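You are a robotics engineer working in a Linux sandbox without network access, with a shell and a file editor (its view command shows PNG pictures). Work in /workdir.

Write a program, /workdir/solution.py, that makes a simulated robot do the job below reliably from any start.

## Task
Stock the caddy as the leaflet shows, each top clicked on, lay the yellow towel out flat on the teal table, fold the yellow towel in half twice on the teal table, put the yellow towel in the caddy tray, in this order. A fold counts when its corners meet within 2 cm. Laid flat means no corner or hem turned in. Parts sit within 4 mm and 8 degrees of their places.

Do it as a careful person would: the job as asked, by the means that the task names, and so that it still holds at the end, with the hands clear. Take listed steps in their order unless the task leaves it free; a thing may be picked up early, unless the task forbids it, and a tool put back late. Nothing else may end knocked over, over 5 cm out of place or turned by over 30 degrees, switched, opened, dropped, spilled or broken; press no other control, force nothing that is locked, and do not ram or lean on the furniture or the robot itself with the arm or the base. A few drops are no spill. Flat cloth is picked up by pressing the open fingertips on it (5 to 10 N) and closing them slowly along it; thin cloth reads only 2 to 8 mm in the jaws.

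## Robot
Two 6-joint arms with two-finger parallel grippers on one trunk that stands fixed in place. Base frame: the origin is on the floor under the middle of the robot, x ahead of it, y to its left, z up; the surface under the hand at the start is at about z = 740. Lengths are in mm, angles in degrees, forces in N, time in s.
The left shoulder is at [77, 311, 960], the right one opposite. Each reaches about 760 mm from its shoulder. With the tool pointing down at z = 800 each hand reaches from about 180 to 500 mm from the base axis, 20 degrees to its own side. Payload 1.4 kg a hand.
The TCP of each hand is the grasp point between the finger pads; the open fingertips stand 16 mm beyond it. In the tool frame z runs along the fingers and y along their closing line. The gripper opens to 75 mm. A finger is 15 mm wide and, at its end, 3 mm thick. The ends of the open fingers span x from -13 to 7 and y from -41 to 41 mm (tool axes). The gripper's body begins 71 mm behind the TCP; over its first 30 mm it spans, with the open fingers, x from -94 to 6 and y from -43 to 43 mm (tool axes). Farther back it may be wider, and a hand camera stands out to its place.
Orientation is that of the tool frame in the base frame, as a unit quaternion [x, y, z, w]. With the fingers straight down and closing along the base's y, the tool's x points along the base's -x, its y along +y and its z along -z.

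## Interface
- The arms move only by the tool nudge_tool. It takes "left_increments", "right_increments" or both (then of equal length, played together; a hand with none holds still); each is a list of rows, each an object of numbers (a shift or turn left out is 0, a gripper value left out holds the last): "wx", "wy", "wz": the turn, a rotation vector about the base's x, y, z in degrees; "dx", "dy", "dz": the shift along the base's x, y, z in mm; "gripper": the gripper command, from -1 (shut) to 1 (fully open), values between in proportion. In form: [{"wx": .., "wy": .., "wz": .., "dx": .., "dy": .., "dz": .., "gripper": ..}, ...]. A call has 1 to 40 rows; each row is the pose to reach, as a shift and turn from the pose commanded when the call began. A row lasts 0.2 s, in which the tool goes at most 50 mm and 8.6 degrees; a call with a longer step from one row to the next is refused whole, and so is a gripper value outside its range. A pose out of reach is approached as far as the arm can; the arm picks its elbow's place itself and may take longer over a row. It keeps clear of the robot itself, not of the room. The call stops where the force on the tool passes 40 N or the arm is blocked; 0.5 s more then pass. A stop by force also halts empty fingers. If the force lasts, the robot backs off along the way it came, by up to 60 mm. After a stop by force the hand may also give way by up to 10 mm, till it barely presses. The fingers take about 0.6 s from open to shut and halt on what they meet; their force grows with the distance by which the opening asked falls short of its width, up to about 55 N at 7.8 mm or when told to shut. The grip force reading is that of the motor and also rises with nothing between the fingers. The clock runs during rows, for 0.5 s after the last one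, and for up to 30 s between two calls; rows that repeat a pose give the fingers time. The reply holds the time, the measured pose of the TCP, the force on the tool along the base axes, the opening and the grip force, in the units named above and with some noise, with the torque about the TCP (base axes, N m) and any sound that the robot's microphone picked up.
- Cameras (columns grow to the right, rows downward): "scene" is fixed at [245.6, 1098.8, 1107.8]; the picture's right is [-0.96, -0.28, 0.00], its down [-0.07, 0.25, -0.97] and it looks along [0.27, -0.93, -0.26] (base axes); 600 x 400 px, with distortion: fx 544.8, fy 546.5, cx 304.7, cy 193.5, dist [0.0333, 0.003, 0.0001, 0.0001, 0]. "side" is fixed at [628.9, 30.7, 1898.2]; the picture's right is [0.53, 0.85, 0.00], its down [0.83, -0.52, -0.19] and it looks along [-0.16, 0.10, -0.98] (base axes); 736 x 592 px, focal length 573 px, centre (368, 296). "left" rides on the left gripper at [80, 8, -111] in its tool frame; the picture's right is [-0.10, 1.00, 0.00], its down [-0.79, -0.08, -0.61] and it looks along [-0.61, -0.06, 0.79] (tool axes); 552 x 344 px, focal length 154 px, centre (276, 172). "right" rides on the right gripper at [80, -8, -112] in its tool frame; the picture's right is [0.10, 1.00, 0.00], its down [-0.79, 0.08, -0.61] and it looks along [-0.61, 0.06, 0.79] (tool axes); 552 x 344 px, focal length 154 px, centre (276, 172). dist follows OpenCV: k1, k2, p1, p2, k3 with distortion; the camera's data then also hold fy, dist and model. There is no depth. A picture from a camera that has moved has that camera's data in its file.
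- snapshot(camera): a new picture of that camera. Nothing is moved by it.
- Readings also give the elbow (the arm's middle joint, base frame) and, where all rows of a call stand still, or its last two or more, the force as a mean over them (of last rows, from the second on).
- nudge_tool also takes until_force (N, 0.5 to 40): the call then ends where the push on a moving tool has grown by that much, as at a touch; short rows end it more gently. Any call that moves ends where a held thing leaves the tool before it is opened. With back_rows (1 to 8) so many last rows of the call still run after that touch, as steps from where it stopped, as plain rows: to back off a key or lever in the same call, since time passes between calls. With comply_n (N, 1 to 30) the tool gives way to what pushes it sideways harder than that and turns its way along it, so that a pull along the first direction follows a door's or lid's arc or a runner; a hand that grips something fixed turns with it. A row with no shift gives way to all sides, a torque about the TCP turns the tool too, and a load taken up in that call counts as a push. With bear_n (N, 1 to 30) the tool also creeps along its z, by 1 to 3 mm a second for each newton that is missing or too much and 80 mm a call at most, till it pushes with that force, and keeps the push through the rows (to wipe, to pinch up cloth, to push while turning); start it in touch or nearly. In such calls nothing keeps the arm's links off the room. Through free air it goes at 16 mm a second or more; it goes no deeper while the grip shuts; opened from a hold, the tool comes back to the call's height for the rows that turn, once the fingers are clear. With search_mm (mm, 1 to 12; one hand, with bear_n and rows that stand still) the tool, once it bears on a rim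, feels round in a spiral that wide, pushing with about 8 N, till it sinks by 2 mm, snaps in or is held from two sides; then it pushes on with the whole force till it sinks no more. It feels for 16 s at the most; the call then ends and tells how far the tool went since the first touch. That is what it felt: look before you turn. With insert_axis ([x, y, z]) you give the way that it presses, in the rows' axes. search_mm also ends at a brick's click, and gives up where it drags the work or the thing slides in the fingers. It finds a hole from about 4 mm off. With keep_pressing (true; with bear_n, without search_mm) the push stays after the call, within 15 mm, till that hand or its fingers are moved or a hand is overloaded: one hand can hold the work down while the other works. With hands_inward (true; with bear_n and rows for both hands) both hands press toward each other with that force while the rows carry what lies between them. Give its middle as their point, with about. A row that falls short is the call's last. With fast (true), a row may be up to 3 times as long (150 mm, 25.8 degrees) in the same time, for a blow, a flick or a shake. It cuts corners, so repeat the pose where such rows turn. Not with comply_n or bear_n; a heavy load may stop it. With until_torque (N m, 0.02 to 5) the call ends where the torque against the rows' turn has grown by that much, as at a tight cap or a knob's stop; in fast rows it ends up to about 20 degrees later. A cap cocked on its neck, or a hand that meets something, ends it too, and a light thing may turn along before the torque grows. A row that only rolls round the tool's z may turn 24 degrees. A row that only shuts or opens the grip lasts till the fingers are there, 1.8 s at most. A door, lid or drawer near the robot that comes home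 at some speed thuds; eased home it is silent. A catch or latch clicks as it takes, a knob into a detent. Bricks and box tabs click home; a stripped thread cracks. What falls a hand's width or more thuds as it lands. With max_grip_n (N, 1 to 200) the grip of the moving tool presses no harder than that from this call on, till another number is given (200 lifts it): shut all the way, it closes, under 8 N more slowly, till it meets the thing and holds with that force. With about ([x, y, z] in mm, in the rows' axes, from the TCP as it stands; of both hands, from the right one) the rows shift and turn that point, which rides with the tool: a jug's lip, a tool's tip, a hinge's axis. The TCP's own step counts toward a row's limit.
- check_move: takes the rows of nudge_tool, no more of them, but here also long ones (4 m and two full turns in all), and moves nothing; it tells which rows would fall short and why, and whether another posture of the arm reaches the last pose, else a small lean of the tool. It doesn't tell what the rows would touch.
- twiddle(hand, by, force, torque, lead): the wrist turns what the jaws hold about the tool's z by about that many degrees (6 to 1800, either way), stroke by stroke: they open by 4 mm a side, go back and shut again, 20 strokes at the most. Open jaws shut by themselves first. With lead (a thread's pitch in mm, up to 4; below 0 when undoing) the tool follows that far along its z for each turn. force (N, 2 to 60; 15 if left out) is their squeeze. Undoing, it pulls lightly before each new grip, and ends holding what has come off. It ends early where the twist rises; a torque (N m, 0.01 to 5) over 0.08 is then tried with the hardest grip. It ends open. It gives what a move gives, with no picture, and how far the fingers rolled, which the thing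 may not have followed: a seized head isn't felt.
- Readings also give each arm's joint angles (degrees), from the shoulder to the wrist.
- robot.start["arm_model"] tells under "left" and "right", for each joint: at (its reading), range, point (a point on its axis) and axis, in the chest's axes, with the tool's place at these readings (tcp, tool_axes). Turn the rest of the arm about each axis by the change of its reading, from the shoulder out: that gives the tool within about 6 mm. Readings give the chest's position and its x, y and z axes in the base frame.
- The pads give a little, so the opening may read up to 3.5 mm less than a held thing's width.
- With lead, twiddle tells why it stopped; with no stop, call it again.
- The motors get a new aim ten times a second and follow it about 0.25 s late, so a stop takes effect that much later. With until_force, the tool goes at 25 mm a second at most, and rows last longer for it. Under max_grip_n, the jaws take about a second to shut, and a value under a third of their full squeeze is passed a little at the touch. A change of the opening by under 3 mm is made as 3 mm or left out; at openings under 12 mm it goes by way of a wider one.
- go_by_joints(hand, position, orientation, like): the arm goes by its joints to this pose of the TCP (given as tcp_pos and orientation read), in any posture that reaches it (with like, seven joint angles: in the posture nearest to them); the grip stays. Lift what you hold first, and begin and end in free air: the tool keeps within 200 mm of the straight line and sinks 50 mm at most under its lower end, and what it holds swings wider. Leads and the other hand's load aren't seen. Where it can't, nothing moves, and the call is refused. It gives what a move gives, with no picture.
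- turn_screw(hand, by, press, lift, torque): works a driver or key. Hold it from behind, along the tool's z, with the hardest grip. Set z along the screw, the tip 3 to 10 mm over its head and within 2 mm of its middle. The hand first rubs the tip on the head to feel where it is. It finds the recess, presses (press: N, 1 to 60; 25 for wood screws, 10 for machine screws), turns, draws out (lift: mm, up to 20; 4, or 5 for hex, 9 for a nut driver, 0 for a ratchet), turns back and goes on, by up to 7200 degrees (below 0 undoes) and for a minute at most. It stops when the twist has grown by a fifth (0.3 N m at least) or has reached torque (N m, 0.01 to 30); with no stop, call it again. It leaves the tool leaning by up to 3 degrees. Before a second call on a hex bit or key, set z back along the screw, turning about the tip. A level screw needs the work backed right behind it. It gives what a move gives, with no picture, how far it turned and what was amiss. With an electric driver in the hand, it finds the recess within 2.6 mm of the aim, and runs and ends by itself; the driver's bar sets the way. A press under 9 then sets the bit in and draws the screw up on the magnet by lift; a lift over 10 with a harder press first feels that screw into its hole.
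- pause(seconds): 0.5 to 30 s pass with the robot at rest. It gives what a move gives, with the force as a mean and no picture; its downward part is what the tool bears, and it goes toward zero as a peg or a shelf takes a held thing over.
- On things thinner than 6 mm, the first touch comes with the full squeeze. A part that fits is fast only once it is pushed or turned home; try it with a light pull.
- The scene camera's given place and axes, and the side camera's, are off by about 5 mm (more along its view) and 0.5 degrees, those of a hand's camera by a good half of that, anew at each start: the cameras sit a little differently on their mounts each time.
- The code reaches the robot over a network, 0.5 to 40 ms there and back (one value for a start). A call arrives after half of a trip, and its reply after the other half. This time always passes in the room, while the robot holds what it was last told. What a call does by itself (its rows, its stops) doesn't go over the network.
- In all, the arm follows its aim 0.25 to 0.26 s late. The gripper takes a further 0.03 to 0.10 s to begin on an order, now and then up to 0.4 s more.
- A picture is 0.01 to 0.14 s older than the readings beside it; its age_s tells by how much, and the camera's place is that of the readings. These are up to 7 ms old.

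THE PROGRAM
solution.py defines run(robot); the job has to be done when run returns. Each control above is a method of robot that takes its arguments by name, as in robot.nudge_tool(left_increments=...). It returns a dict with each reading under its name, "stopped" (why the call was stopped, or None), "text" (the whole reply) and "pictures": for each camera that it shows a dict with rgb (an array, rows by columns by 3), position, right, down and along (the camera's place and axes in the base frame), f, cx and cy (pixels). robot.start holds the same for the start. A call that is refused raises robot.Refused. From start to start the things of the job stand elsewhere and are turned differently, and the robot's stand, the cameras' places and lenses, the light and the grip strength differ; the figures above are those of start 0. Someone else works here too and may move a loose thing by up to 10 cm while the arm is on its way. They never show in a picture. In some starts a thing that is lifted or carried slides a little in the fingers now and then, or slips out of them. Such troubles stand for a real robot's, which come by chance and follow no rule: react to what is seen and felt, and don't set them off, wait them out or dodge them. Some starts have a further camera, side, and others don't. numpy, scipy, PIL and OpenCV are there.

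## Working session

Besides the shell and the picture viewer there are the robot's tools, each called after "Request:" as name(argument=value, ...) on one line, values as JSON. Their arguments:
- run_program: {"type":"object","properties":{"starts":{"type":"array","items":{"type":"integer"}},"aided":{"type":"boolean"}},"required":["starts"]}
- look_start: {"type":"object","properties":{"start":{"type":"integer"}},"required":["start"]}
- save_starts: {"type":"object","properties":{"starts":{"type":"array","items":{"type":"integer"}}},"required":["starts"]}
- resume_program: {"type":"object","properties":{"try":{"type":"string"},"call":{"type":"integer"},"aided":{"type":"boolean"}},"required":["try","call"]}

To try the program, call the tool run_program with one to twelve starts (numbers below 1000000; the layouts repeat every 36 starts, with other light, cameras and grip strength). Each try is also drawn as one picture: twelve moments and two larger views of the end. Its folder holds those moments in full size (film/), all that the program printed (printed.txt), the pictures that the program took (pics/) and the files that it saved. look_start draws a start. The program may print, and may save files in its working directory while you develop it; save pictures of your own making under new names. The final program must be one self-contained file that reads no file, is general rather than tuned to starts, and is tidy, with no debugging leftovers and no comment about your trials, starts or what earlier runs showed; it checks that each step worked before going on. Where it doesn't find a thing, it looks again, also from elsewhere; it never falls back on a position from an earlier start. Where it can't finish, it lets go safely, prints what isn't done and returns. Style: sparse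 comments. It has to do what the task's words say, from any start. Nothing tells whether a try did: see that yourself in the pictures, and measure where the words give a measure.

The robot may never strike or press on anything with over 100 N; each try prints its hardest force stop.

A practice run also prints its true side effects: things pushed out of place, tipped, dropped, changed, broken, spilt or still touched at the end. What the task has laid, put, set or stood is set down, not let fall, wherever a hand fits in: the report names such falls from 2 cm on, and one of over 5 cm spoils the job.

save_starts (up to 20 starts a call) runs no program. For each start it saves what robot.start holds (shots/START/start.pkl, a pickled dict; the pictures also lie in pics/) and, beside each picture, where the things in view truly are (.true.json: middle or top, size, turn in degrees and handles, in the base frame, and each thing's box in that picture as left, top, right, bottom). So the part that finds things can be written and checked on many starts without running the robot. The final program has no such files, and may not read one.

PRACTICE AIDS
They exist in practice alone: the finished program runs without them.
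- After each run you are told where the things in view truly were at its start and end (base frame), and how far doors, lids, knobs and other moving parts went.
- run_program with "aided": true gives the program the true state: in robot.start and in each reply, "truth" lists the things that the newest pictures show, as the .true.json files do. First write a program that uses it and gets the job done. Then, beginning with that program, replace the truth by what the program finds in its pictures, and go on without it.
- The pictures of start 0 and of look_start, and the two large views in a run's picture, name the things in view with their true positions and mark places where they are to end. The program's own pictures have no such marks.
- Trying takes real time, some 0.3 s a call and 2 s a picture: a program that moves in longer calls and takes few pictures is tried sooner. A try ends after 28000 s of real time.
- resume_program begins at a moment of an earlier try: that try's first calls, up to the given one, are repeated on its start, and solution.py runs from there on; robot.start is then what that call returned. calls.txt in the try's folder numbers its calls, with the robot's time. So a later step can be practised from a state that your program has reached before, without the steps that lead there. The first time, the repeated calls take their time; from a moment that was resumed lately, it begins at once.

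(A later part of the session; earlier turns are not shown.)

```bash
cd /workdir; cat src/g_stock.py; cat t71.py t73.py fs.py t62.py off.py ed.py build.py
```

```text
class Stocker:
    """Puts the bottle, the applicator and the tin into their wells, and clicks each one's top on."""

    PAIRS = (("bottle", "cap"), ("applicator", "grip"), ("tin", "lid"))
    OVERLAP = {"cap": 13.5, "grip": 10.0, "lid": 10.0}
    HOVER = 15.0
    TILTS = (0, 15, 25, 32, 38, 43, 48, 51, 56, 60, 64, -12, -20, -26, -33, -40, -47)
    SHIFTS = [(0, 0), (0, 0)] + [1.8 * heading(angle) for angle in (0, 180, 90, 270)]

    def __init__(self, cell):
        self.cell, self.scene, self.rig = cell, cell.scene, cell.rig

    def run(self):
        for base, top in self.PAIRS:
            self.install(base, None)
            self.install(top, base)

    def goal(self, name, base):
        """Where the part's foot ends, and the height at which it meets the rim."""
        if base is None:
            well = self.scene.caddy.well(name)
            return at_height(well, Caddy.FLOOR + 3), well[2] + 1
        under = self.scene.parts[base]
        rim = under.origin[2] + under.kind.height
        return np.r_[under.xy, rim - self.OVERLAP[name]], rim

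    def install(self, name, base):
        for _ in range(12):
            checkpoint(self, name)  #dev
            part = self.scene.parts.get(name) or self.cell.seek(name)
            plan = part.upright and self.plan_direct(part, base)
            if not plan:
                self.relay(part)
                continue
            arm, picking, placing = plan
            if self.pick(arm, part, picking) and self.seat(arm, name, base, placing):
                return
        raise Failure("the %s is not in its place" % name)

    def best_yaw(self, arm, part, tilt, opening, but, force=0.0, least=20.0):
        """The cheapest attitude with that tilt to the part's axis in which the arm can hold it, and its cost."""
        obstacles, radial, options = self.scene.obstacles(part, *but), arm.radial(part.xy), []
        for turned in range(-90, 91, 15) if part.upright else wrap(part.toward - radial + np.array([0, 180])):
            R = part.axes @ attitude(radial + turned, tilt)
            p = part.grasp(R)
            room, hidden = clearance([(p, R)], opening, obstacles), max(165 - (p + R @ arm.model.mount)[0], 0)
            if room > 2.5:
                options.append((abs(turned) / 9 + 3 * max(12 - room, 0) ** 1.3 + hidden, turned, p, R))
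        best = (np.inf, None)
        for cost, _, p, R in sorted(options, key=lambda option: option[:2]):
            if cost >= best[0]:
                break
            room = clearance([arm.model.command(p, R, -force * UP)], opening, [Trunk], table=False) if force else 99
            bend = min(arm.model.bend(p, R), arm.model.bend(p + 45 * UP, R) + 6)
            cost += 1.2 * max(52 - bend, 0) + 8 * max(14 - room, 0)
            if bend > least and room > 4 and cost < best[0]:
                best = (cost, R)
        return best

    @staticmethod
    def gape(part):
        return min(2 * part.kind.radius + (22 if part.upright else 15), OPEN)

    def plan_direct(self, part, base):
        arm, foot, plans = self.cell.left, self.goal(part.name, base)[0], []
        for tilt in (0, 10, 20, 28, -10):
            first, picking = self.best_yaw(arm, part, tilt, self.gape(part), [], least=42)
            if picking is not None:
                second, placing = self.best_yaw(arm, Part(part.name, foot, foot[2] - TABLE), tilt, 2 * part.kind.radius + 9,
                                                [part, self.scene.parts.get(base)], 26 if base else 5)
                plans.append((first + second + 0.25 * abs(tilt), picking, placing))
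        cost, picking, placing = min(plans, key=lambda plan: plan[0], default=(np.inf, None, None))
        note("direct", part.name, [round(plan[0], 1) for plan in plans])  #dev
        return (arm, picking, placing) if cost < np.inf else None

    def free_spots(self, part):
        """Places on the table with room round them that the left hand reaches nearly upright, the best first."""
        grid = Grid((self.cell.near_edge() + 55, -140), (560, 420), 15)
        room = np.min([thing.gap(grid.points(0)) for thing in self.scene.obstacles(part)], axis=0) - part.kind.radius
        reach = norm(grid.xy - self.cell.left.model.base[:2], axis=2)
        cost = 2 * np.maximum(60 - room, 0) + np.maximum(reach - 430, 0) + 0.15 * norm(grid.xy - part.xy, axis=2)
        cost[(room < 22) | (reach < 240) | (reach > 540) | (norm(grid.xy - part.xy, axis=2) < 40)] = np.inf
        spots = []
        while len(spots) < 8 and cost.min() < np.inf:
            spots.append(grid.best(-cost)[0])
            cost[norm(grid.xy - spots[-1], axis=2) < 45] = np.inf
        return spots

    def plan_relay(self, part, spots, tilts):
        plans = []
        for arm, tilt in itertools.product(self.cell.arms, tilts):
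            first, picking = self.best_yaw(arm, part, tilt, self.gape(part), [])
            for rank, spot in enumerate(spots if picking is not None else ()):
                second, placing = self.best_yaw(arm, spot, tilt, self.gape(spot), [part])
                if placing is not None:
                    plans.append((first + second + 0.4 * abs(tilt - tilts[0]) + 2 * rank, arm, picking, placing, spot))
                    break
        return min(plans, key=lambda plan: plan[0], default=None)

    def relay(self, part):
        """Stands a part that is awkward to reach, or has fallen over, on a better spot; or first turns it round."""
        places, kind = self.free_spots(part), part.kind
        plan = self.plan_relay(part, [Part(part.name, xy) for xy in places], self.TILTS)
        if not plan and not part.upright:
            spots = [Part(part.name, xy - kind.height / 2 * heading(toward), kind.radius, toward, 90)
                     for xy in places for toward in self.cell.left.radial(xy) + np.array([180, 108])
                     if abs(wrap(toward - part.toward)) > 30]
            plan = self.plan_relay(part, spots, (90, 75, 105, 120, 132, -90, -105, -75, -60))
        if not plan:
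            raise Failure("the %s is out of reach" % part.name)
        _, arm, picking, placing, spot = plan
        note("relay", part.name, arm.side, part.xy, spot.xy, spot.toward, -picking[2, 2], -placing[2, 2])  #dev
        if self.pick(arm, part, picking):
            self.set_down(arm, spot, placing)
        elif not self.scene.parts.get(part.name, part).upright:
            self.cell.seek(part.name)

    def still_there(self, arm, part):
        """Looks at the part; where it has been moved, finds it again."""
        view = arm.snap()
        self.scene.register(view)
        if not part.upright:
            return view, part
        fresh = Part(part.name, part.xy)
        matched = fresh.refine([view])
        note("look", part.name, matched, fresh.xy - part.xy, self.cell.truth(part.name, fresh.origin, view))  #dev
        if matched > 0.45 and norm(fresh.xy - part.xy) < 4:
            self.cell.take_in(arm, view)
            return view, fresh
        del self.scene.parts[part.name]
        self.cell.take_in(arm, view)
        self.scene.parts[part.name] = part
        if not self.cell.spot(part.name, [view], self.cell.table_grid(part.xy)):
            self.cell.seek(part.name)
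        return None, None

    def pick(self, arm, part, R):
        kind, opening = part.kind, self.gape(part)
        above = max(45, kind.height - kind.tips + 12)
        p = part.grasp(R)
        hover = arm.within_reach(p + above * UP, R, bend=14)
        if hover is None or self.cell.go(arm, hover, R, opening) or not self.still_there(arm, part)[0]:
            return False
        p = part.grasp(R)
        arm.trust_readings()
        stopped = arm.move(Step(p + 25 * UP, R, pace=25), Step(p + 5 * UP, R, pace=12))
        view, fresh = (None, None) if stopped else self.still_there(arm, part)
        if view is None:
            arm.move(Step(hover, R))
            return False
        p = arm.pose()[0] + fresh.grasp(R) - view.tool()[0]
        arm.trust_readings()
        arm.move(Step(p, R, 2 * kind.radius + 8, rows=2), rest=0)
        arm.settle(p, R, 1.5, 1)
        arm.move(Step(p, R, 2 * kind.radius - 4, rows=3), Step(p, R, 0.0), rest=2)
        note("shut", part.name, arm.width, arm.pose()[0] - p)  #dev
        if not -6 < arm.width - 2 * kind.radius < 3:
            arm.move(Step(p, R, OPEN, rows=3), Step(hover, R, pace=25))
            return False
        view = arm.snap()
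        self.scene.register(view)
        if part.upright:
            fresh.refine([view])
        arm.held = Held(fresh, view)
        note("held", arm.held.origin, self.cell.truth(part.name, fresh.origin, view))  #dev
        del self.scene.parts[part.name]
        arm.move(Step(p + 15 * UP, R, pace=10), rest=0)
        return self.keeps(arm)

    def keeps(self, arm):
        """Whether the part is still in the jaws; if not, finds it again."""
        held = arm.held
        if -6 < arm.width - 2 * held.kind.radius < 3:
            return True
        note("LOST", held.name, arm.width)  #dev
        p, R = arm.pose()
        arm.held, self.scene.parts[held.name] = None, Part(held.name, p)
        arm.move(Step(p + 30 * UP, R, OPEN, rows=3))
        self.cell.seek(held.name)
        return False

    def carry(self, arm, foot, R, but=()):
        for _ in range(3):
            stopped = self.cell.go(arm, foot - R @ arm.held.origin, R, but=but)
            if not self.keeps(arm):
                return False
            if not stopped:
                return True
        raise Failure("the %s hand is blocked" % arm.side)

    def release(self, arm, p, R):
        kind, arm.held = arm.held.kind, None
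        arm.move(Step(p, R, rows=2), Step(p, R, 2 * kind.radius - 2, rows=1), Step(p, R, 2 * kind.radius + 9, rows=4),
                 Step(p, R), Step(p + (kind.height - kind.tips + 10) * UP, R, pace=12), rest=0)

    def set_down(self, arm, spot, R):
        if not self.carry(arm, spot.origin + (self.HOVER + 5) * UP, R):
            return
        view = arm.snap()
        arm.held.follow(view)
        p, R = self.aim(arm, view, spot.origin, spot.axes[:, 2])[:2]
        arm.trust_readings()
        arm.move(Step(p + 6 * UP, R, pace=6), Step(p - 4 * UP, R, pace=3))
        note("set down", arm.pose()[0] - p)  #dev
        arm.trust_readings()
        self.release(arm, arm.pose()[0] + 2 * UP, R)
        self.scene.parts[spot.name] = spot

    def put_aside(self, arm):
        """Stands the held part on the table, to take a new hold of it."""
        held = arm.held
        tool = arm.pose()
        part, tilt = Part(held.name, held.pose(tool)[0]), np.degrees(np.arccos(-tool[1][2, 2]))
        for spot in (Part(held.name, xy) for xy in self.free_spots(part)):
            R = self.best_yaw(arm, spot, tilt, self.gape(spot), [])[1]
            if R is not None:
                return self.set_down(arm, spot, R)
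        raise Failure("there is no room to put the %s down" % held.name)

    def aim(self, arm, view, foot, axis=UP):
        """The tool's pose that puts the held part on that spot with that axis, and how far it is off to the side."""
        (p, R), seen = arm.pose(), view.tool()
        origin, axes = arm.held.pose(seen)
        note("aim", (foot - origin), self.cell.truth(arm.held.name, origin, view, True))  #dev
        swing = turn(np.cross(axes[:, 2], axis))
        return p + foot - seen[0] - swing @ (origin - seen[0]), swing @ R, norm((foot - origin)[:2])

    def line_up(self, arm, name, base, R, shift, arrived):
        """Lowers the held part by stages to just over its seat. Returns the tool's pose at the seat, and its depth."""
        gaps, checked = [10, 7, 5, 4], arrived
        while True:
            foot, rim = self.goal(name, base)
            if not arrived and not self.carry(arm, np.r_[foot[:2], rim + self.HOVER], R, [self.scene.parts.get(base)]):
                return None
            view = self.cell.look(arm)
            if not checked and not self.cell.check_caddy(arm, view):
                checked = True
                continue
            if not arm.held.follow(view):
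                return self.put_aside(arm)
            foot, rim = self.goal(name, base)
            p, R, off = self.aim(arm, view, foot + np.r_[shift, 0])
            if not gaps or (len(gaps) < 3 and off < 1):
                return p, R, rim - foot[2]
            arrived = checked = True
            arm.trust_readings()
            arm.move(Step(p + (rim - foot[2] + gaps.pop(0)) * UP, R, pace=5))
            if not self.keeps(arm):
                return None

    def press(self, arm, p, R):
        """Pushes harder and harder till the top snaps on."""
        for force in range(6, 31, 4):
            if "snap" in self.rig.heard or arm.move(Step(p, R, force=-force * UP, rows=3)):
                break
            note("push", force, arm.pose()[0] - p, arm.force, self.rig.heard)  #dev
        arm.move(Step(p, R, rows=3), rest=0)
        return "snap" in self.rig.heard

    def seat(self, arm, name, base, R):
        for attempt, shift in enumerate(self.SHIFTS):
            lined = self.line_up(arm, name, base, R, shift, attempt > 0)
            if lined is None:
                return False
            (p, R, depth), self.rig.heard = lined, ""
            arm.trust_readings()
            arm.move(Step(p - UP, R, pace=2.5))
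            note("peck", shift, arm.pose()[0] - p, "depth", depth, arm.force)  #dev
            if not self.keeps(arm):
                return False
            if arm.pose()[0][2] > p[2] + depth - 4 and attempt >= (name != "grip"):
                self.rig.call("nudge_tool", left_increments=[{}] * 3, bear_n=10, search_mm=3, insert_axis=[0, 0, -1])
                arm.trust_readings()
                note("search", arm.pose()[0] - p, arm.force, self.rig.heard, self.rig.readings["text"].splitlines()[-3:])  #dev
            at = arm.pose()[0]
            if at[2] < p[2] + depth - 4 and (base is None or self.press(arm, at, R)):
                self.release(arm, at, R)
                return self.confirm(arm, name, base)
            arm.move(Step(p + (depth + self.HOVER + 3) * UP, R, pace=6))
        self.put_aside(arm)
        return False

    def confirm(self, arm, name, base):
        """Looks whether the part sits in its place."""
        foot, (p, R) = self.goal(name, base)[0], arm.pose()
        height = foot[2] - TABLE if base else Caddy.FLOOR
        arm.move(Step(p + 15 * UP, R, 65))
        self.scene.caddy.filled.add(name)
        view, part = self.cell.look(arm), Part(name, foot, height)
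        part.refine([view], (3, 2, 2))
        off = part.xy - foot[:2]
        note("placed", name, off, part.likeness(view, self.scene.caddy), self.cell.truth(name, part.origin, view))  #dev
        part = self.scene.parts[name] = Part(name, foot[:2] + off * min(0.6, 0.8 / (norm(off) + 1e-6)), height)
        if part.likeness(view, self.scene.caddy) < 0.5 and norm(self.cell.seek(name).origin - part.origin) > 8:
            self.scene.caddy.filled.discard(name)
            return False
        self.scene.parts[name] = part
        return True
from off import *
import glob
m=module()
for run in ('034_start116','034_start150'):
    st=sorted(glob.glob(f'runs/{run}/state_*.pkl'))[-1]; stop=int(st[-8:-4])
    r=Replay(run,m); r.i=stop; s=m.restore(st,r); r.see(r.c[stop][2])
    try: s.run()
    except End as e: print('END',e,r.i,len(r.c))
from off import *
m=module()
run='035_start218'; r=Replay(run,m); s=m.restore(f'runs/{run}/state_0363.pkl',r)
c=s.left_hem(s.shape)[0]; print(c.xy,c.inward,s.cell.near_edge())
arm=s.left
def probe(c):
    radial=arm.radial(c.xy); obstacles=s.scene.obstacles(s.scene.towel); out=[]
    for yaw in m.bearing(c.inward)+np.arange(0,360,15):
        turned=m.wrap(yaw-radial)
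        if abs(turned)<100 and m.Grip(c,yaw,0,55).aligned>=0.99:
            for tilt in (10,16,22,28,34,40):
                g=m.Grip(c,radial+turned,tilt,55,12)
                out.append((int(yaw),tilt,int(arm.model.bend(*g.pose())),int(m.clearance([g.pose()],g.opening,obstacles)),int(m.clearance([arm.model.command(*g.pose(),-7*m.UP)],g.opening,[m.Trunk],table=False))))
    return out
for dx in (0,10,20,30,40,60):
    print(dx,probe(m.Corner(c.xy+[dx,0],c.edges)))
# corner offsets by layer: L1 near-left (bottom), L2 far-left, L3 far-right, L4 near-right (top)
import re,glob,sys,numpy as np
np.set_printoptions(precision=0,suppress=True,linewidth=220)
def pts(l): return np.array([list(map(float,x)) for x in re.findall(r'\((-?\d+) (-?\d+) (-?\d+)\)',l)])
f=lambda v:'%4d%4d'%tuple(np.round(v[:2]))
acc={}
for pat in sys.argv[1:]:
  for run in sorted(glob.glob('runs/'+pat),key=lambda s:(s.split('_')[0],int(s.split('start')[1]))):
    order=None; out=''; last=None
    for l in open(run+'/notes.txt'):
        if re.search(r'\] (shape|end) ',l):
            c=pts(l)
            if len(c)<4: continue
            last=c; op=float(re.search(r'open ([\d.]+)',l)[1])
            if order is None: continue
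            c=c[order]
            if stage in('half','aside') and op>0.4:
                out+=' %s L%s R%s |'%(stage,f(c[1]-c[0]),f(c[2]-c[3])); acc.setdefault(stage,[]).append(np.r_[(c[1]-c[0])[:2],(c[2]-c[3])[:2]]); stage='aside'
            elif op<0.4 or '] end' in l:
                tag='end' if '] end' in l else 'qu'; d=c-c[0]; sp=max(np.linalg.norm((a-b)[:2]) for a in c for b in c)
                out+=' %s %s,%s,%s z%d S%3d |'%(tag,f(d[1]),f(d[2]),f(d[3]),c[3,2],sp)
                if sp<45: acc.setdefault(tag,[]).append(d[1:,:2].ravel())
        if '] over ' in l and "'left'" in l and last is not None:
            near=np.argsort(last[:,0])[:2]; far=np.argsort(last[:,0])[2:]
            near=near[np.argsort(-last[near,1])]; far=far[np.argsort(-last[far,1])]
            order=[near[0],far[0],far[1],near[1]]; stage='half'; out+='\n   ' if out else ''
    print('%-12s'%run[5:].replace('start',''),out)
for k,v in acc.items(): print(k,len(v),'median',np.median(v,0),'std',np.std(v,0))
import re,glob,sys,numpy as np
np.set_printoptions(precision=0,suppress=True,linewidth=220)
def pts(t): return np.array([[float(x) for x in m.split()] for m in re.findall(r'\((-?\d+ -?\d+ -?\d+)\)',t)])
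def arr(t,k): return np.array([float(x) for x in re.search(k+r' \[([^\]]*)\]',t)[1].split()])
for pat in sys.argv[1:]:
  for run in sorted(glob.glob('runs/'+pat),key=lambda s:int(s.split('start')[1])):
    L=[re.match(r'\[(\d+) \d+s \d+r\] (.*)',l) for l in open(run+'/notes.txt')]; L=[(int(m[1]),m[2]) for m in L if m]
    for i,(n,t) in enumerate(L):
        if not t.startswith('fold plans'): continue
        b=[pts(x) for _,x in L[:i] if x.startswith('shape')][-1]
        near=np.argsort(b[:,0])[:2]; far=np.argsort(b[:,0])[2:]
        near=near[np.argsort(-b[near,1])]; far=far[np.argsort(-b[far,1])]
        print(run[5:])
        for _,x in L[i+1:]:
            if x.startswith('take '): print('   ',re.sub(r'\s+',' ',x)[:140])
            if x.startswith('lay over'): cur=x
            if x.startswith('laid over') or x.startswith('shape'):
                c=pts(x)
                s=''
                for k in (0,1):
                    s+=' %s low %-12s top %-16s'%('LR'[k],(c-b)[near[k],:2],c[far[k]]-[*c[near[k],:2],0])
                    if x[0]=='l': s+='sh %3.0f hem %3.0f cr %3.0f lack %3.0f |'%(arr(cur,'over')[k],arr(cur,'hem')[k],arr(cur,'crease')[k],arr(cur,'lack')[k])
                    else: s+=' '*31+'|'
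                print('  ',s)
            if x.startswith('over '): print('    ',re.sub(r'\s+|array',' ',x.split(')] ')[0]))
            if x.startswith('shape'): break
import os; os.environ['OMP_NUM_THREADS']='1'; os.environ['OPENBLAS_NUM_THREADS']='1'
import build,types,pickle,sys,numpy as np,cv2
def module(tail=None):
    m=types.ModuleType('sol'); t=build.text(tail=tail); open('/tmp/sol_off.py','w').write(t); exec(compile(t,'/tmp/sol_off.py','exec'),m.__dict__); return m
def calls(run):
    out=[]
    with open(f'/workdir/runs/{run}/calls.pkl','rb') as f:
        while True:
            try: out.append(pickle.load(f))
            except Exception: break
    return out
def decode(r):
    r=dict(r); r['pictures']={k:dict(p,rgb=cv2.imdecode(p['rgb'],1)) for k,p in r.get('pictures',{}).items()}; return r
class End(BaseException): pass
class Replay:
    class Refused(Exception): pass
    def __init__(s,run,m,stop=None):
        s.c=calls(run); s.m=m; s.start=decode(s.c[0][2]); s.i=0; s.stop=stop or len(s.c); m.DEV['n']=0; s.see(s.start)
    def see(s,r):
        if 'truth' in r: s.m.DEV['truth']={t['name']:t for t in r['truth']}
        s.m.DEV['time']=r.get('time',s.m.DEV['time'])
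    def __getattr__(s,name):
        def call(**a):
            s.i+=1; s.m.DEV['n']=s.i
            if s.i>=min(s.stop+1,len(s.c)): raise End('end')
            n,aa,r=s.c[s.i]
            if n!=name or aa.get('camera')!=a.get('camera'): raise End(f'diverged at {s.i}: {n} vs {name}')
            if 'refused' in r: raise s.Refused(r['refused'])
            s.see(r); return decode(r)
        return call
def sub(path,a,b,count=1):
    path='/workdir/src/'+path; t=open(path).read(); assert a in t,(path,a); open(path,'w').write(t.replace(a,b,count))
def between(path,a,b,new):
    path='/workdir/src/'+path; t=open(path).read(); i=t.index(a); j=t.index(b,i) if b else len(t); open(path,'w').write(t[:i]+new+t[j:])
import sys,glob,re
def text(final=False,tail=None):
    s=''.join(open(f).read() for f in sorted(glob.glob('/workdir/src/[a-y]_*.py')))
    if final: return ''.join(l for l in s.splitlines(True) if '#dev' not in l)
    return s+open('/workdir/src/z_dev.py').read()+(open(tail).read() if tail else '')
if __name__=='__main__':
    a=sys.argv[1:]
    open('/workdir/solution.py','w').write(text('final' in a,a[0] if a and a[0]!='final' else None))
```

```bash
cd /workdir; python3 fs.py '035*'; python3 t62.py '035*' | cut -c1-200 | grep -v take | head -90
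```

```text
035_218       half L  -3  -1 R   3   4 | aside L  -2  -2 R   4   2 | qu   -3  -3,   7   7,   1  -5 z30 S 14 | qu   -3  -3,   7   7,   1  -5 z30 S 14 | qu   -3  -3,   7   7,   1  -5 z30 S 14 | qu   -3  -3,   7   7,   1  -5 z30 S 14 | qu   -3  -3,   7   7,   1  -5 z30 S 14 | qu   -3  -3,   7   7,   1  -5 z30 S 14 | qu   -3  -3,   7   7,   1  -5 z30 S 14 | qu   14  43, -47 -77,   0-283 z15 S326 | aside L  21 326 R  41 259 | aside L  -2 319 R   1 327 |
   
035_220       half L  -4   3 R   4  15 | aside L  -3   0 R   6   8 | qu   -3  -1,  13  10,   5  -4 z23 S 19 | end   -6   5,  12  13,  -5  -1 z29 S 22 |
035_223       half L   6   1 R  -6  11 | aside L   7   0 R  -8   8 | qu    2   1,  -5   1,  -1   0 z29 S  7 | end    2  13,  -2  11,  -1   7 z28 S 13 |
035_228       half L   2   1 R   8   8 | aside L   0 -16 R  17 -11 | qu   77-255,  -2  14,  94 -37 z2 S280 | aside L  12-289 R-307 -33 | aside L  -1-323 R  -6-327 |
    half L  15  -3 R   3   6 | aside L  15  -5 R   4   3 | aside L  14  -7 R   3   2 | qu   10  -5,   5   7,  -1  -7 z28 S 15 | end    7  11,   3  17,  -5   1 z26 S 17 |
035_229       half L   4  -2 R   7   8 | aside L   6  -3 R   8   5 | qu    4  -3,  17   8,   6  -4 z23 S 18 | end    4   3,  15   9,  -2  -6 z28 S 22 |
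035_231       half L  -4  -7 R  15   6 | aside L  -2  -6 R  11   6 | qu   -1  -5,  13  11,   3  -1 z22 S 21 | end    1   0,  15  11,  -3  -1 z33 S 21 |
035_234       half L   3   1 R   4   6 | aside L   3   0 R   5   4 | qu    1   1,   4   2,  -4  -7 z23 S 12 | end    3  11,   4  11,  -6   3 z30 S 12 |
035_236       half L  -6  -2 R   2  14 | aside L  -6  -1 R   0  13 | aside L  -6  -4 R   0   7 | qu   -5  -6,   3   0,   1 -13 z23 S 13 | end   -9   0,  -4  -1, -13 -11 z33 S 17 |
035_238       half L   3  -3 R   3   6 | aside L   4  -3 R   4   4 | qu    4  -2,   8  16,   3   3 z25 S 18 | end    4   0,  14  15,  -3   0 z32 S 22 |
035_243       half L  -1   8 R   2  13 | aside L   0   7 R  -3  10 | qu    0   6,   3   5,   5   0 z25 S  7 | end    1  13,   4  11,   1   6 z29 S 13 |
035_246       half L  11  -5 R   3   4 | aside L  12  -6 R   1   5 | qu    6   0,   2   2,  -3  -6 z22 S 10 | end    6   9,   0   8,  -8   1 z28 S 16 |
035_249       half L  24   7 R  18   7 | aside L  26   3 R  26   1 | qu   16 192, -12 272, -90 164 z3 S272 | aside L 210 233 R-253 185 |
half 13 median [ 3. -1.  3.  7.] std [8. 4. 6. 4.]
aside 20 median [ 4. -2.  4.  5.] std [ 45. 150.  87. 124.]
qu 17 median [-3. -3.  7.  7.  1. -5.] std [4. 3. 5. 4. 3. 3.]
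end 10 median [ 2.  7.  4. 11. -4.  0.] std [5. 5. 7. 5. 4. 5.]
035_start218
    L low [-10.  -4.]  top [ 48. -13.  14.]sh  16 hem   9 cr  -9 lack   8 | R low [2. 0.]      top [29. 32. 18.]   sh  16 hem  -4 cr   4 lack   0 |
    L low [-17.  -4.]  top [ 50. -12.  13.]sh  10 hem  15 cr -15 lack   8 | R low [-1.  2.]    top [34. 30. 19.]   sh  16 hem  -1 cr  -4 lack  -8 |
    L low [-24.  -4.]  top [ 50. -12.  16.]sh   4 hem  23 cr -24 lack   7 | R low [-1.  0.]    top [39. 32. 18.]   sh  23 hem  -0 cr  -3 lack  -7 |
    L low [-30.  -4.]  top [ 51. -12.  14.]sh  -2 hem  28 cr -27 lack  11 | R low [-1.  0.]    top [43. 32. 18.]   sh  28 hem   0 cr  -3 lack  -6 |
     over [('left', 3.1,  ([283., -93., 12.])), ('right', 2.7,  ([ 312., -362., 12.])
    L low [-36.  -2.]  top [-3. -1. 18.]                                  | R low [-26.   1.]  top [ 3.  4. 11.]                                  |
035_start218
    L low [ 3. -3.]    top [ 38. -21.  22.]sh  16 hem  -3 cr  14 lack  31 | R low [ 6. -1.]    top [30. 25. 17.]   sh  16 hem  -7 cr  16 lack  19 |
    L low [-5. -4.]    top [ 20. -20.  22.]sh  -9 hem   4 cr  -6 lack   3 | R low [ 5. -1.]    top [16. 24. 17.]   sh   1 hem  -6 cr   9 lack   8 |
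    L low [-10.  -4.]  top [ 23. -20.  22.]sh -11 hem   8 cr  -8 lack   8 | R low [ 2. -1.]    top [13. 25. 17.]   sh  -5 hem  -3 cr   6 lack   5 |
    L low [-14.  -4.]  top [ 20. -20.  21.]sh -18 hem  13 cr -12 lack   9 | R low [ 0. -1.]    top [11. 24. 17.]   sh  -9 hem  -2 cr   3 lack   3 |
     over [('left', 3.9,  ([264., -79., 13.])), ('right', 2.7,  ([ 268., -357., 10.])
035_start220
    L low [-2. -1.]    top [ 44. -21.  12.]sh  16 hem   2 cr  -8 lack  -4 | R low [6. 2.]      top [38. 27. 14.]   sh  16 hem  -7 cr  -5 lack -25 |
    L low [-7. -1.]    top [ 53. -17.  11.]sh  19 hem nan cr -10 lack  -7 | R low [4. 3.]      top [60. 23. 16.]   sh  36 hem  -4 cr   5 lack   2 |
     over [('left', 2.0,  ([356., 57., 12.])), ('right', 2.0,  ([ 385., -207., 15.])
    L low [-27.   4.]  top [-4.  3. 14.]                                  | R low [-8.  8.]    top [ 4. 15. 16.]                                  |
035_start223
    L low [-2. -4.]    top [ 41. -11.  13.]sh  16 hem   3 cr  10 lack  34 | R low [ 4. -1.]    top [37. 20. 15.]   sh  16 hem  -2 cr  19 lack  34 |
    L low [-4. -3.]    top [19. -9. 12.]   sh -10 hem   5 cr  -5 lack   7 | R low [ 1. -1.]    top [11. 21. 14.]   sh -10 hem   0 cr   4 lack   7 |
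    L low [-10.  -2.]  top [ 14. -11.  13.]sh -16 hem  10 cr -11 lack   6 | R low [-2.  0.]    top [ 9. 21. 14.]   sh -16 hem   3 cr   1 lack   7 |
    L low [-15.  -2.]  top [ 14. -11.  12.]sh -21 hem  16 cr -16 lack   8 | R low [-6.  0.]    top [ 6. 20. 13.]   sh -22 hem   7 cr  -4 lack   5 |
     over [('left', 3.0,  ([266., 82., 12.])), ('right', 2.4,  ([ 262., -197., 10.])
    L low [-26.  -4.]  top [ 6.  1. 23.]                                  | R low [-3. -1.]    top [-6. 11. 15.]                                  |
035_start228
    L low [-2.  0.]    top [43. -6. 11.]   sh  16 hem   3 cr   4 lack  22 | R low [-1.  2.]    top [37. 21. 20.]   sh  16 hem   1 cr  12 lack  26 |
    L low [-7. -1.]    top [30. -5. 12.]   sh  -2 hem   8 cr   3 lack  29 | R low [-4.  3.]    top [19. 21. 20.]   sh  -5 hem   3 cr  -5 lack  -4 |
    L low [-14.  -1.]  top [13. -5. 13.]   sh -24 hem  14 cr -20 lack  -5 | R low [-4.  2.]    top [22. 22. 20.]   sh  -2 hem   3 cr  -2 lack   2 |
     over [('left', 1.1,  ([272., 23., 11.])), ('right', 2.3,  ([ 273., -260., 11.])
    L low [-16.   2.]  top [ 2.  1. 19.]                                  | R low [-4.  3.]    top [ 8.  8. 12.]                                  |
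035_start228
    L low [ 2. -1.]    top [ 36. -14.  10.]sh  16 hem  -1 cr   6 lack  17 | R low [ 3. -1.]    top [30. 18. 18.]   sh  16 hem  -4 cr  13 lack  18 |
    L low [-5.  0.]    top [ 26. -15.  12.]sh   2 hem   5 cr  -4 lack   9 | R low [ 1. -1.]    top [17. 17. 18.]   sh   1 hem  -1 cr   3 lack   4 |
    L low [-10.  -1.]  top [ 24. -15.  11.]sh  -5 hem  10 cr -10 lack   7 | R low [-1. -2.]    top [16. 18. 18.]   sh  -2 hem   0 cr  -0 lack   0 |
     over [('left', 3.4,  ([284., -24., 13.])), ('right', 2.7,  ([ 287., -304., 10.])
    L low [-20.  -2.]  top [15. -3. 25.]                                  | R low [ 1. -2.]    top [ 3.  6. 14.]                                  |
035_start229
    L low [ 0. -4.]    top [39. -9. 13.]   sh  16 hem  -0 cr   9 lack  25 | R low [3. 1.]      top [32. 25. 19.]   sh  16 hem  -6 cr   4 lack  -4 |
    L low [-5. -6.]    top [26. -8. 17.]   sh  -4 hem   4 cr  -6 lack   4 | R low [ 2. -2.]    top [43. 31. 21.]   sh  19 hem  -4 cr   6 lack   5 |
     over [('left', 3.3,  ([280., -25., 16.])), ('right', 1.9,  ([ 312., -298., 12.])
    L low [-5. -2.]    top [ 4. -2. 18.]                                  | R low [-11.  -2.]  top [ 7.  8. 10.]                                  |
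035_start231
    L low [8. 2.]      top [ 28. -20.  15.]sh  16 hem  -6 cr  13 lack  20 | R low [3. 4.]      top [32. 22. 11.]   sh  16 hem  -4 cr  13 lack  18 |
    L low [4. 1.]      top [ 17. -17.  13.]sh  -0 hem  -4 cr   6 lack  12 | R low [2. 4.]      top [19. 22. 11.]   sh   1 hem  -3 cr  -0 lack  -6 |
    L low [3. 2.]      top [  9. -18.  13.]sh -10 hem  -3 cr  -1 lack   1 | R low [-2.  5.]    top [27. 20. 11.]   sh   6 hem   2 cr  -2 lack   1 |
     over [('left', 2.9,  ([277., -84., 10.])), ('right', 3.8,  ([ 289., -366., 11.])
    L low [9. 4.]      top [-4. -7. 12.]                                  | R low [-3.  7.]    top [15.  6. 24.]                                  |
035_start234
    L low [ 3. -2.]    top [324.  -3.  10.]                               | R low [ 6. -1.]    top [322.   9.   9.]                               |
035_start234
    L low [-5. -3.]    top [ 41. -22.  20.]sh  16 hem   5 cr   7 lack  32 | R low [-2.  2.]    top [43. 20. 18.]   sh  16 hem   1 cr  16 lack  34 |
    L low [-12.  -4.]  top [ 22. -21.  19.]sh -10 hem  11 cr  -8 lack  14 | R low [-4.  2.]    top [18. 18. 19.]   sh -10 hem   3 cr  -0 lack   6 |
    L low [-16.  -2.]  top [ 16. -24.  20.]sh -21 hem  16 cr -18 lack   5 | R low [-6.  2.]    top [16. 18. 18.]   sh -15 hem   4 cr  -0 lack   7 |
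     over [('left', 3.4,  ([273., 54., 13.])), ('right', 3.2,  ([ 286., -226., 11.])
    L low [-26.  -3.]  top [ 3.  1. 18.]                                  | R low [-5.  1.]    top [ 4.  6. 13.]                                  |
035_start236
    L low [-1. -1.]    top [ 38. -13.  21.]sh  16 hem   4 cr  10 lack  36 | R low [ 4. -1.]    top [29. 23. 15.]   sh  16 hem  -5 cr   6 lack   2 |
    L low [-11.  -1.]  top [ 18. -14.  21.]sh -10 hem  12 cr -10 lack  13 | R low [0. 1.]      top [32. 19. 13.]   sh  14 hem   0 cr  12 lack  25 |
    L low [-15.  -1.]  top [ 13. -13.  20.]sh -20 hem  16 cr -14 lack  12 | R low [-2.  2.]    top [15. 19. 14.]   sh  -6 hem   2 cr   4 lack  11 |
    L low [-19.  -1.]  top [  6. -12.  21.]sh -29 hem  20 cr -21 lack   6 | R low [-4.  2.]    top [ 6. 19. 14.]   sh -14 hem   3 cr  -3 lack  -1 |
     over [('left', 2.6,  ([247., 80., 13.])), ('right', 3.4,  ([ 272., -197., 13.])
    L low [-18.  -1.]  top [-6. -2.  9.]                                  | R low [-8.  3.]    top [ 2. 14. 22.]                                  |
035_start238
    L low [ 1. -3.]    top [ 34. -11.  16.]sh  16 hem  -1 cr  15 lack  37 | R low [4. 3.]      top [36. 22. 21.]   sh  16 hem  -4 cr  -0 lack  -8 |
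    L low [ 0. -3.]    top [ 10. -15.  18.]sh -10 hem  -0 cr  -6 lack  -3 | R low [ 0. -1.]    top [48. 26. 21.]   sh  23 hem   0 cr   5 lack  11 |
    L low [ 0. -3.]    top [ 13. -14.  18.]sh  -7 hem   1 cr  -4 lack   2 | R low [-1. -1.]    top [44. 25. 23.]   sh  14 hem   2 cr   2 lack   8 |
    L low [-1. -4.]    top [ 12. -13.  18.]sh  -9 hem   2 cr  -5 lack   1 | R low [-3.  5.]    top [38. 19. 21.]   sh   8 hem   3 cr  -3 lack   0 |
     over [('left', 2.7,  ([276., -97., 11.])), ('right', 1.5,  ([ 318., -376., 14.])
    L low [-3.  5.]    top [ 3. -3. 17.]                                  | R low [-16.   6.]  top [3. 6. 9.]                                     |
035_start243
    L low [-11.  -2.]  top [ 55. -28.  14.]sh  16 hem  10 cr -16 lack  -4 | R low [3. 2.]      top [40. 23. 19.]   sh  16 hem  -2 cr   2 lack   1 |
     over [('left', 4.6,  ([365., 63., 14.])), ('right', 3.2,  ([ 355., -201., 11.])
    L low [-17.   0.]  top [-1.  8. 13.]                                  | R low [-7.  1.]    top [ 2. 13. 12.]                                  |
035_start246
    L low [-4. -3.]    top [ 41. -14.  11.]sh  16 hem   3 cr  -5 lack   4 | R low [ 2. -1.]    top [36. 29. 21.]   sh  16 hem  -1 cr  16 lack  30 |
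    L low [-2. -1.]    top [ 36. -16.  10.]sh  13 hem   2 cr  -7 lack  -1 | R low [1. 0.]      top [12. 25. 23.]   sh  -8 hem  -0 cr  -0 lack  -1 |
     over [('left', 3.1,  ([300., 60., 11.])), ('right', 1.9,  ([ 276., -220., 14.])
    L low [-11.   2.]  top [11. -5. 26.]                                  | R low [1. 4.]      top [ 3.  4. 14.]                                  |
035_start249
    L low [ 0. -2.]    top [32. -2.  8.]   sh  16 hem   1 cr  15 lack  39 | R low [-7.  3.]    top [38. 24. 20.]   sh  16 hem   8 cr  10 lack  35 |
    L low [ -2. -13.]  top [106.   2.  18.]                               | R low [ 16. -11.]  top [194.  34.  12.]                               |
035_start249
    L low [4. 1.]      top [327.  -6.   4.]                               | R low [2. 0.]      top [323.   1.   3.]                               |
035_start249
    L low [7. 2.]      top [ 35. -37.  12.]                               | R low [-1.  2.]    top [ 99. -28.   8.]                               |
035_start249
    L low [-2. -1.]    top [ 31. -19.  20.]sh  16 hem   2 cr  -2 lack   8 | R low [1. 0.]      top [43. 23. 19.]   sh  16 hem  -1 cr   4 lack   7 |
    L low [-5. -2.]    top [ 27. -18.  18.]sh   9 hem   5 cr  -8 lack   4 | R low [1. 8.]      top [31. 15. 15.]   sh  10 hem  -2 cr  -4 lack -11 |
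    L low [-10.  -3.]  top [ 33. -12.  18.]sh   7 hem  -4 cr -10 lack -20 | R low [-1.  8.]    top [44. 16. 17.]   sh  19 hem   5 cr   3 lack  16 |
```

```bash
cd /workdir; grep -n "aside\|fold plans\|folded?\|bends" runs/035_start218/notes.txt | cut -c1-200 | head -20; for r in runs/035_start*; do echo $r; grep -h "\] aside\|\] take left.*bite 55" $r/notes.txt | cut -c1-150; done; sed -i 's/for tilt in (10,16,22,28,34,40)/for tilt in (-5,0,5,10,16,22)/' t73.py; python3 t73.py
```

```text
161:[284 455s 1072r] fold plans 0.28 True [69.9 70. ]
188:[323 519s 1294r] folded? 1 [173.1 336.6] fill 0.954
193:[330 537s 1364r] aside [313.1 -56.7] [ 45.7 -91.3] 92.68
197:[343 573s 1465r] folded? 1 [172.6 335.2] fill 0.956
204:[353 596s 1536r] bends [116, 120, 117, 114, 104, 90, 86] 25.14 goal [ 331.2 -141.5] end [ 333.2 -164.5]
209:[363 614s 1621r] folded? 1 [168.5 176.8] fill 0.951
210:[363 614s 1621r] folded? 2 [168.5 176.8] fill 0.951
215:[370 624s 1644r] folded? 1 [168.4 176.4] fill 0.949
216:[370 624s 1644r] folded? 2 [168.4 176.4] fill 0.949
221:[377 635s 1665r] folded? 1 [168.1 177. ] fill 0.946
222:[377 635s 1665r] folded? 2 [168.1 177. ] fill 0.946
227:[384 646s 1689r] folded? 2 [167.9 176.8] fill 0.948
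232:[391 656s 1712r] folded? 2 [169.1 176.3] fill 0.951
237:[398 666s 1733r] folded? 2 [168.6 176.3] fill 0.945
285:[474 820s 2274r] fold plans 0.24 True [59.4 58.5]
runs/035_start218
[330 537s 1364r] aside [313.1 -56.7] [ 45.7 -91.3] 92.68
runs/035_start220
[294 453s 1126r] aside [366.8 105.1] [  28.2 -253.1] 95.16
[328 534s 1366r] take left yaw 4 tilt 10 al 1.00 bite 55 [ 333.7 -128.4] moved [ 1.6 -1.3] angle 178 true 1 at [-16.8  -0.8  14. ]
runs/035_start223
[312 461s 1184r] aside [322.2 113.5] [  72.8 -261.5] 92.53
[350 535s 1437r] take left yaw 2 tilt 10 al 1.00 bite 55 [ 335.9 -133.4] moved [ 0.8 -0. ] angle 178 true 3 at [-26.   -8.2  18. ]
runs/035_start228
[394 634s 1975r] aside [336.9   8.4] [  58.1 -156.4] 93.33
[406 663s 2065r] aside [ 412.4 -123.3] [-12.4 -24.7] 89.53
[432 721s 2239r] take left yaw -2 tilt 10 al 1.00 bite 55 [ 352.3 -136. ] moved [5.9 2.4] angle 177 true 1 at [-22.6 -12.   17. ]
runs/035_start229
[295 434s 1016r] aside [342.1   2.6] [  52.9 -150.6] 89.59
[333 523s 1207r] take left yaw 0 tilt 10 al 1.00 bite 55 [ 327.2 -133.4] moved [-0.8  0.4] angle 178 true 1 at [-14.4  -0.7  22. ]
runs/035_start231
[312 473s 1232r] aside [352.3 -61.7] [ 42.7 -86.3] 88.40
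[338 534s 1470r] take left yaw -4 tilt 10 al 1.00 bite 55 [ 338.4 -128.8] moved [4. 5.] angle 178 true 1 at [-18.8  -2.9   8. ]
runs/035_start234
[277 389s 1032r] aside [327.5  94.3] [  67.5 -242.3] 95.24
[303 448s 1196r] take left yaw 0 tilt 10 al 1.00 bite 55 [ 358.  -135.1] moved [4.  1.6] angle 177 true 0 at [-29.9  -3.5  15. ]
runs/035_start236
[245 348s 956r] aside [318.8 109. ] [  76.2 -257. ] 93.49
[257 378s 1037r] aside [ 402.  -128.6] [ -7.  -19.4] 92.14
[283 432s 1184r] take left yaw -3 tilt 10 al 1.00 bite 55 [ 351.7 -130.8] moved [1.3 1.7] angle 178 true 1 at [-27.4  -3.9  11. ]
runs/035_start238
[315 510s 1316r] aside [347.8 -63. ] [ 42.5 -85. ] 90.41
[346 572s 1535r] take left yaw 0 tilt 10 al 1.00 bite 55 [ 320.9 -128.2] moved [0.6 2.1] angle 178 true 1 at [-23.8  -1.9  21. ]
runs/035_start243
[276 428s 979r] aside [381.8 113.8] [  13.2 -261.8] 91.28
[302 490s 1151r] take left yaw -1 tilt 10 al 1.00 bite 55 [ 352.2 -138.1] moved [7.8 2. ] angle 178 true 1 at [-29.4  -9.7  25. ]
runs/035_start246
[323 509s 1412r] aside [339.3  93.4] [  55.7 -241.4] 91.39
[349 568s 1629r] take left yaw -2 tilt 10 al 1.00 bite 55 [ 352.9 -132.5] moved [2.1 3.5] angle 178 true 3 at [-26.4  -5.6  10. ]
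runs/035_start249
[ 303.7 -132.4] [ 0. -1.] 196.80219574043582
0 [(1, -5, 58, 45, 37), (1, 0, 64, 45, 28), (1, 5, 68, 36, 19), (1, 10, 73, 27, 9), (1, 16, 78, 14, -4), (1, 22, 82, 3, -17)]
10 [(1, -5, 55, 45, 48), (1, 0, 61, 50, 39), (1, 5, 66, 46, 29), (1, 10, 71, 37, 19), (1, 16, 76, 24, 5), (1, 22, 81, 13, -7)]
20 [(1, -5, 51, 45, 58), (1, 0, 57, 50, 49), (1, 5, 63, 50, 39), (1, 10, 68, 47, 29), (1, 16, 74, 34, 15), (1, 22, 79, 23, 2)]
30 [(1, -5, 46, 45, 68), (1, 0, 54, 50, 59), (1, 5, 60, 50, 49), (1, 10, 66, 49, 39), (1, 16, 72, 44, 25), (1, 22, 77, 33, 12)]
40 [(1, -5, 41, 45, 78), (1, 0, 50, 50, 69), (1, 5, 57, 50, 59), (1, 10, 63, 49, 49), (1, 16, 70, 48, 35), (1, 22, 75, 43, 22)]
60 [(1, -5, 25, 45, 99), (1, 0, 40, 50, 89), (1, 5, 49, 50, 79), (1, 10, 57, 49, 69), (1, 16, 65, 48, 55), (1, 22, 71, 46, 42)]
```

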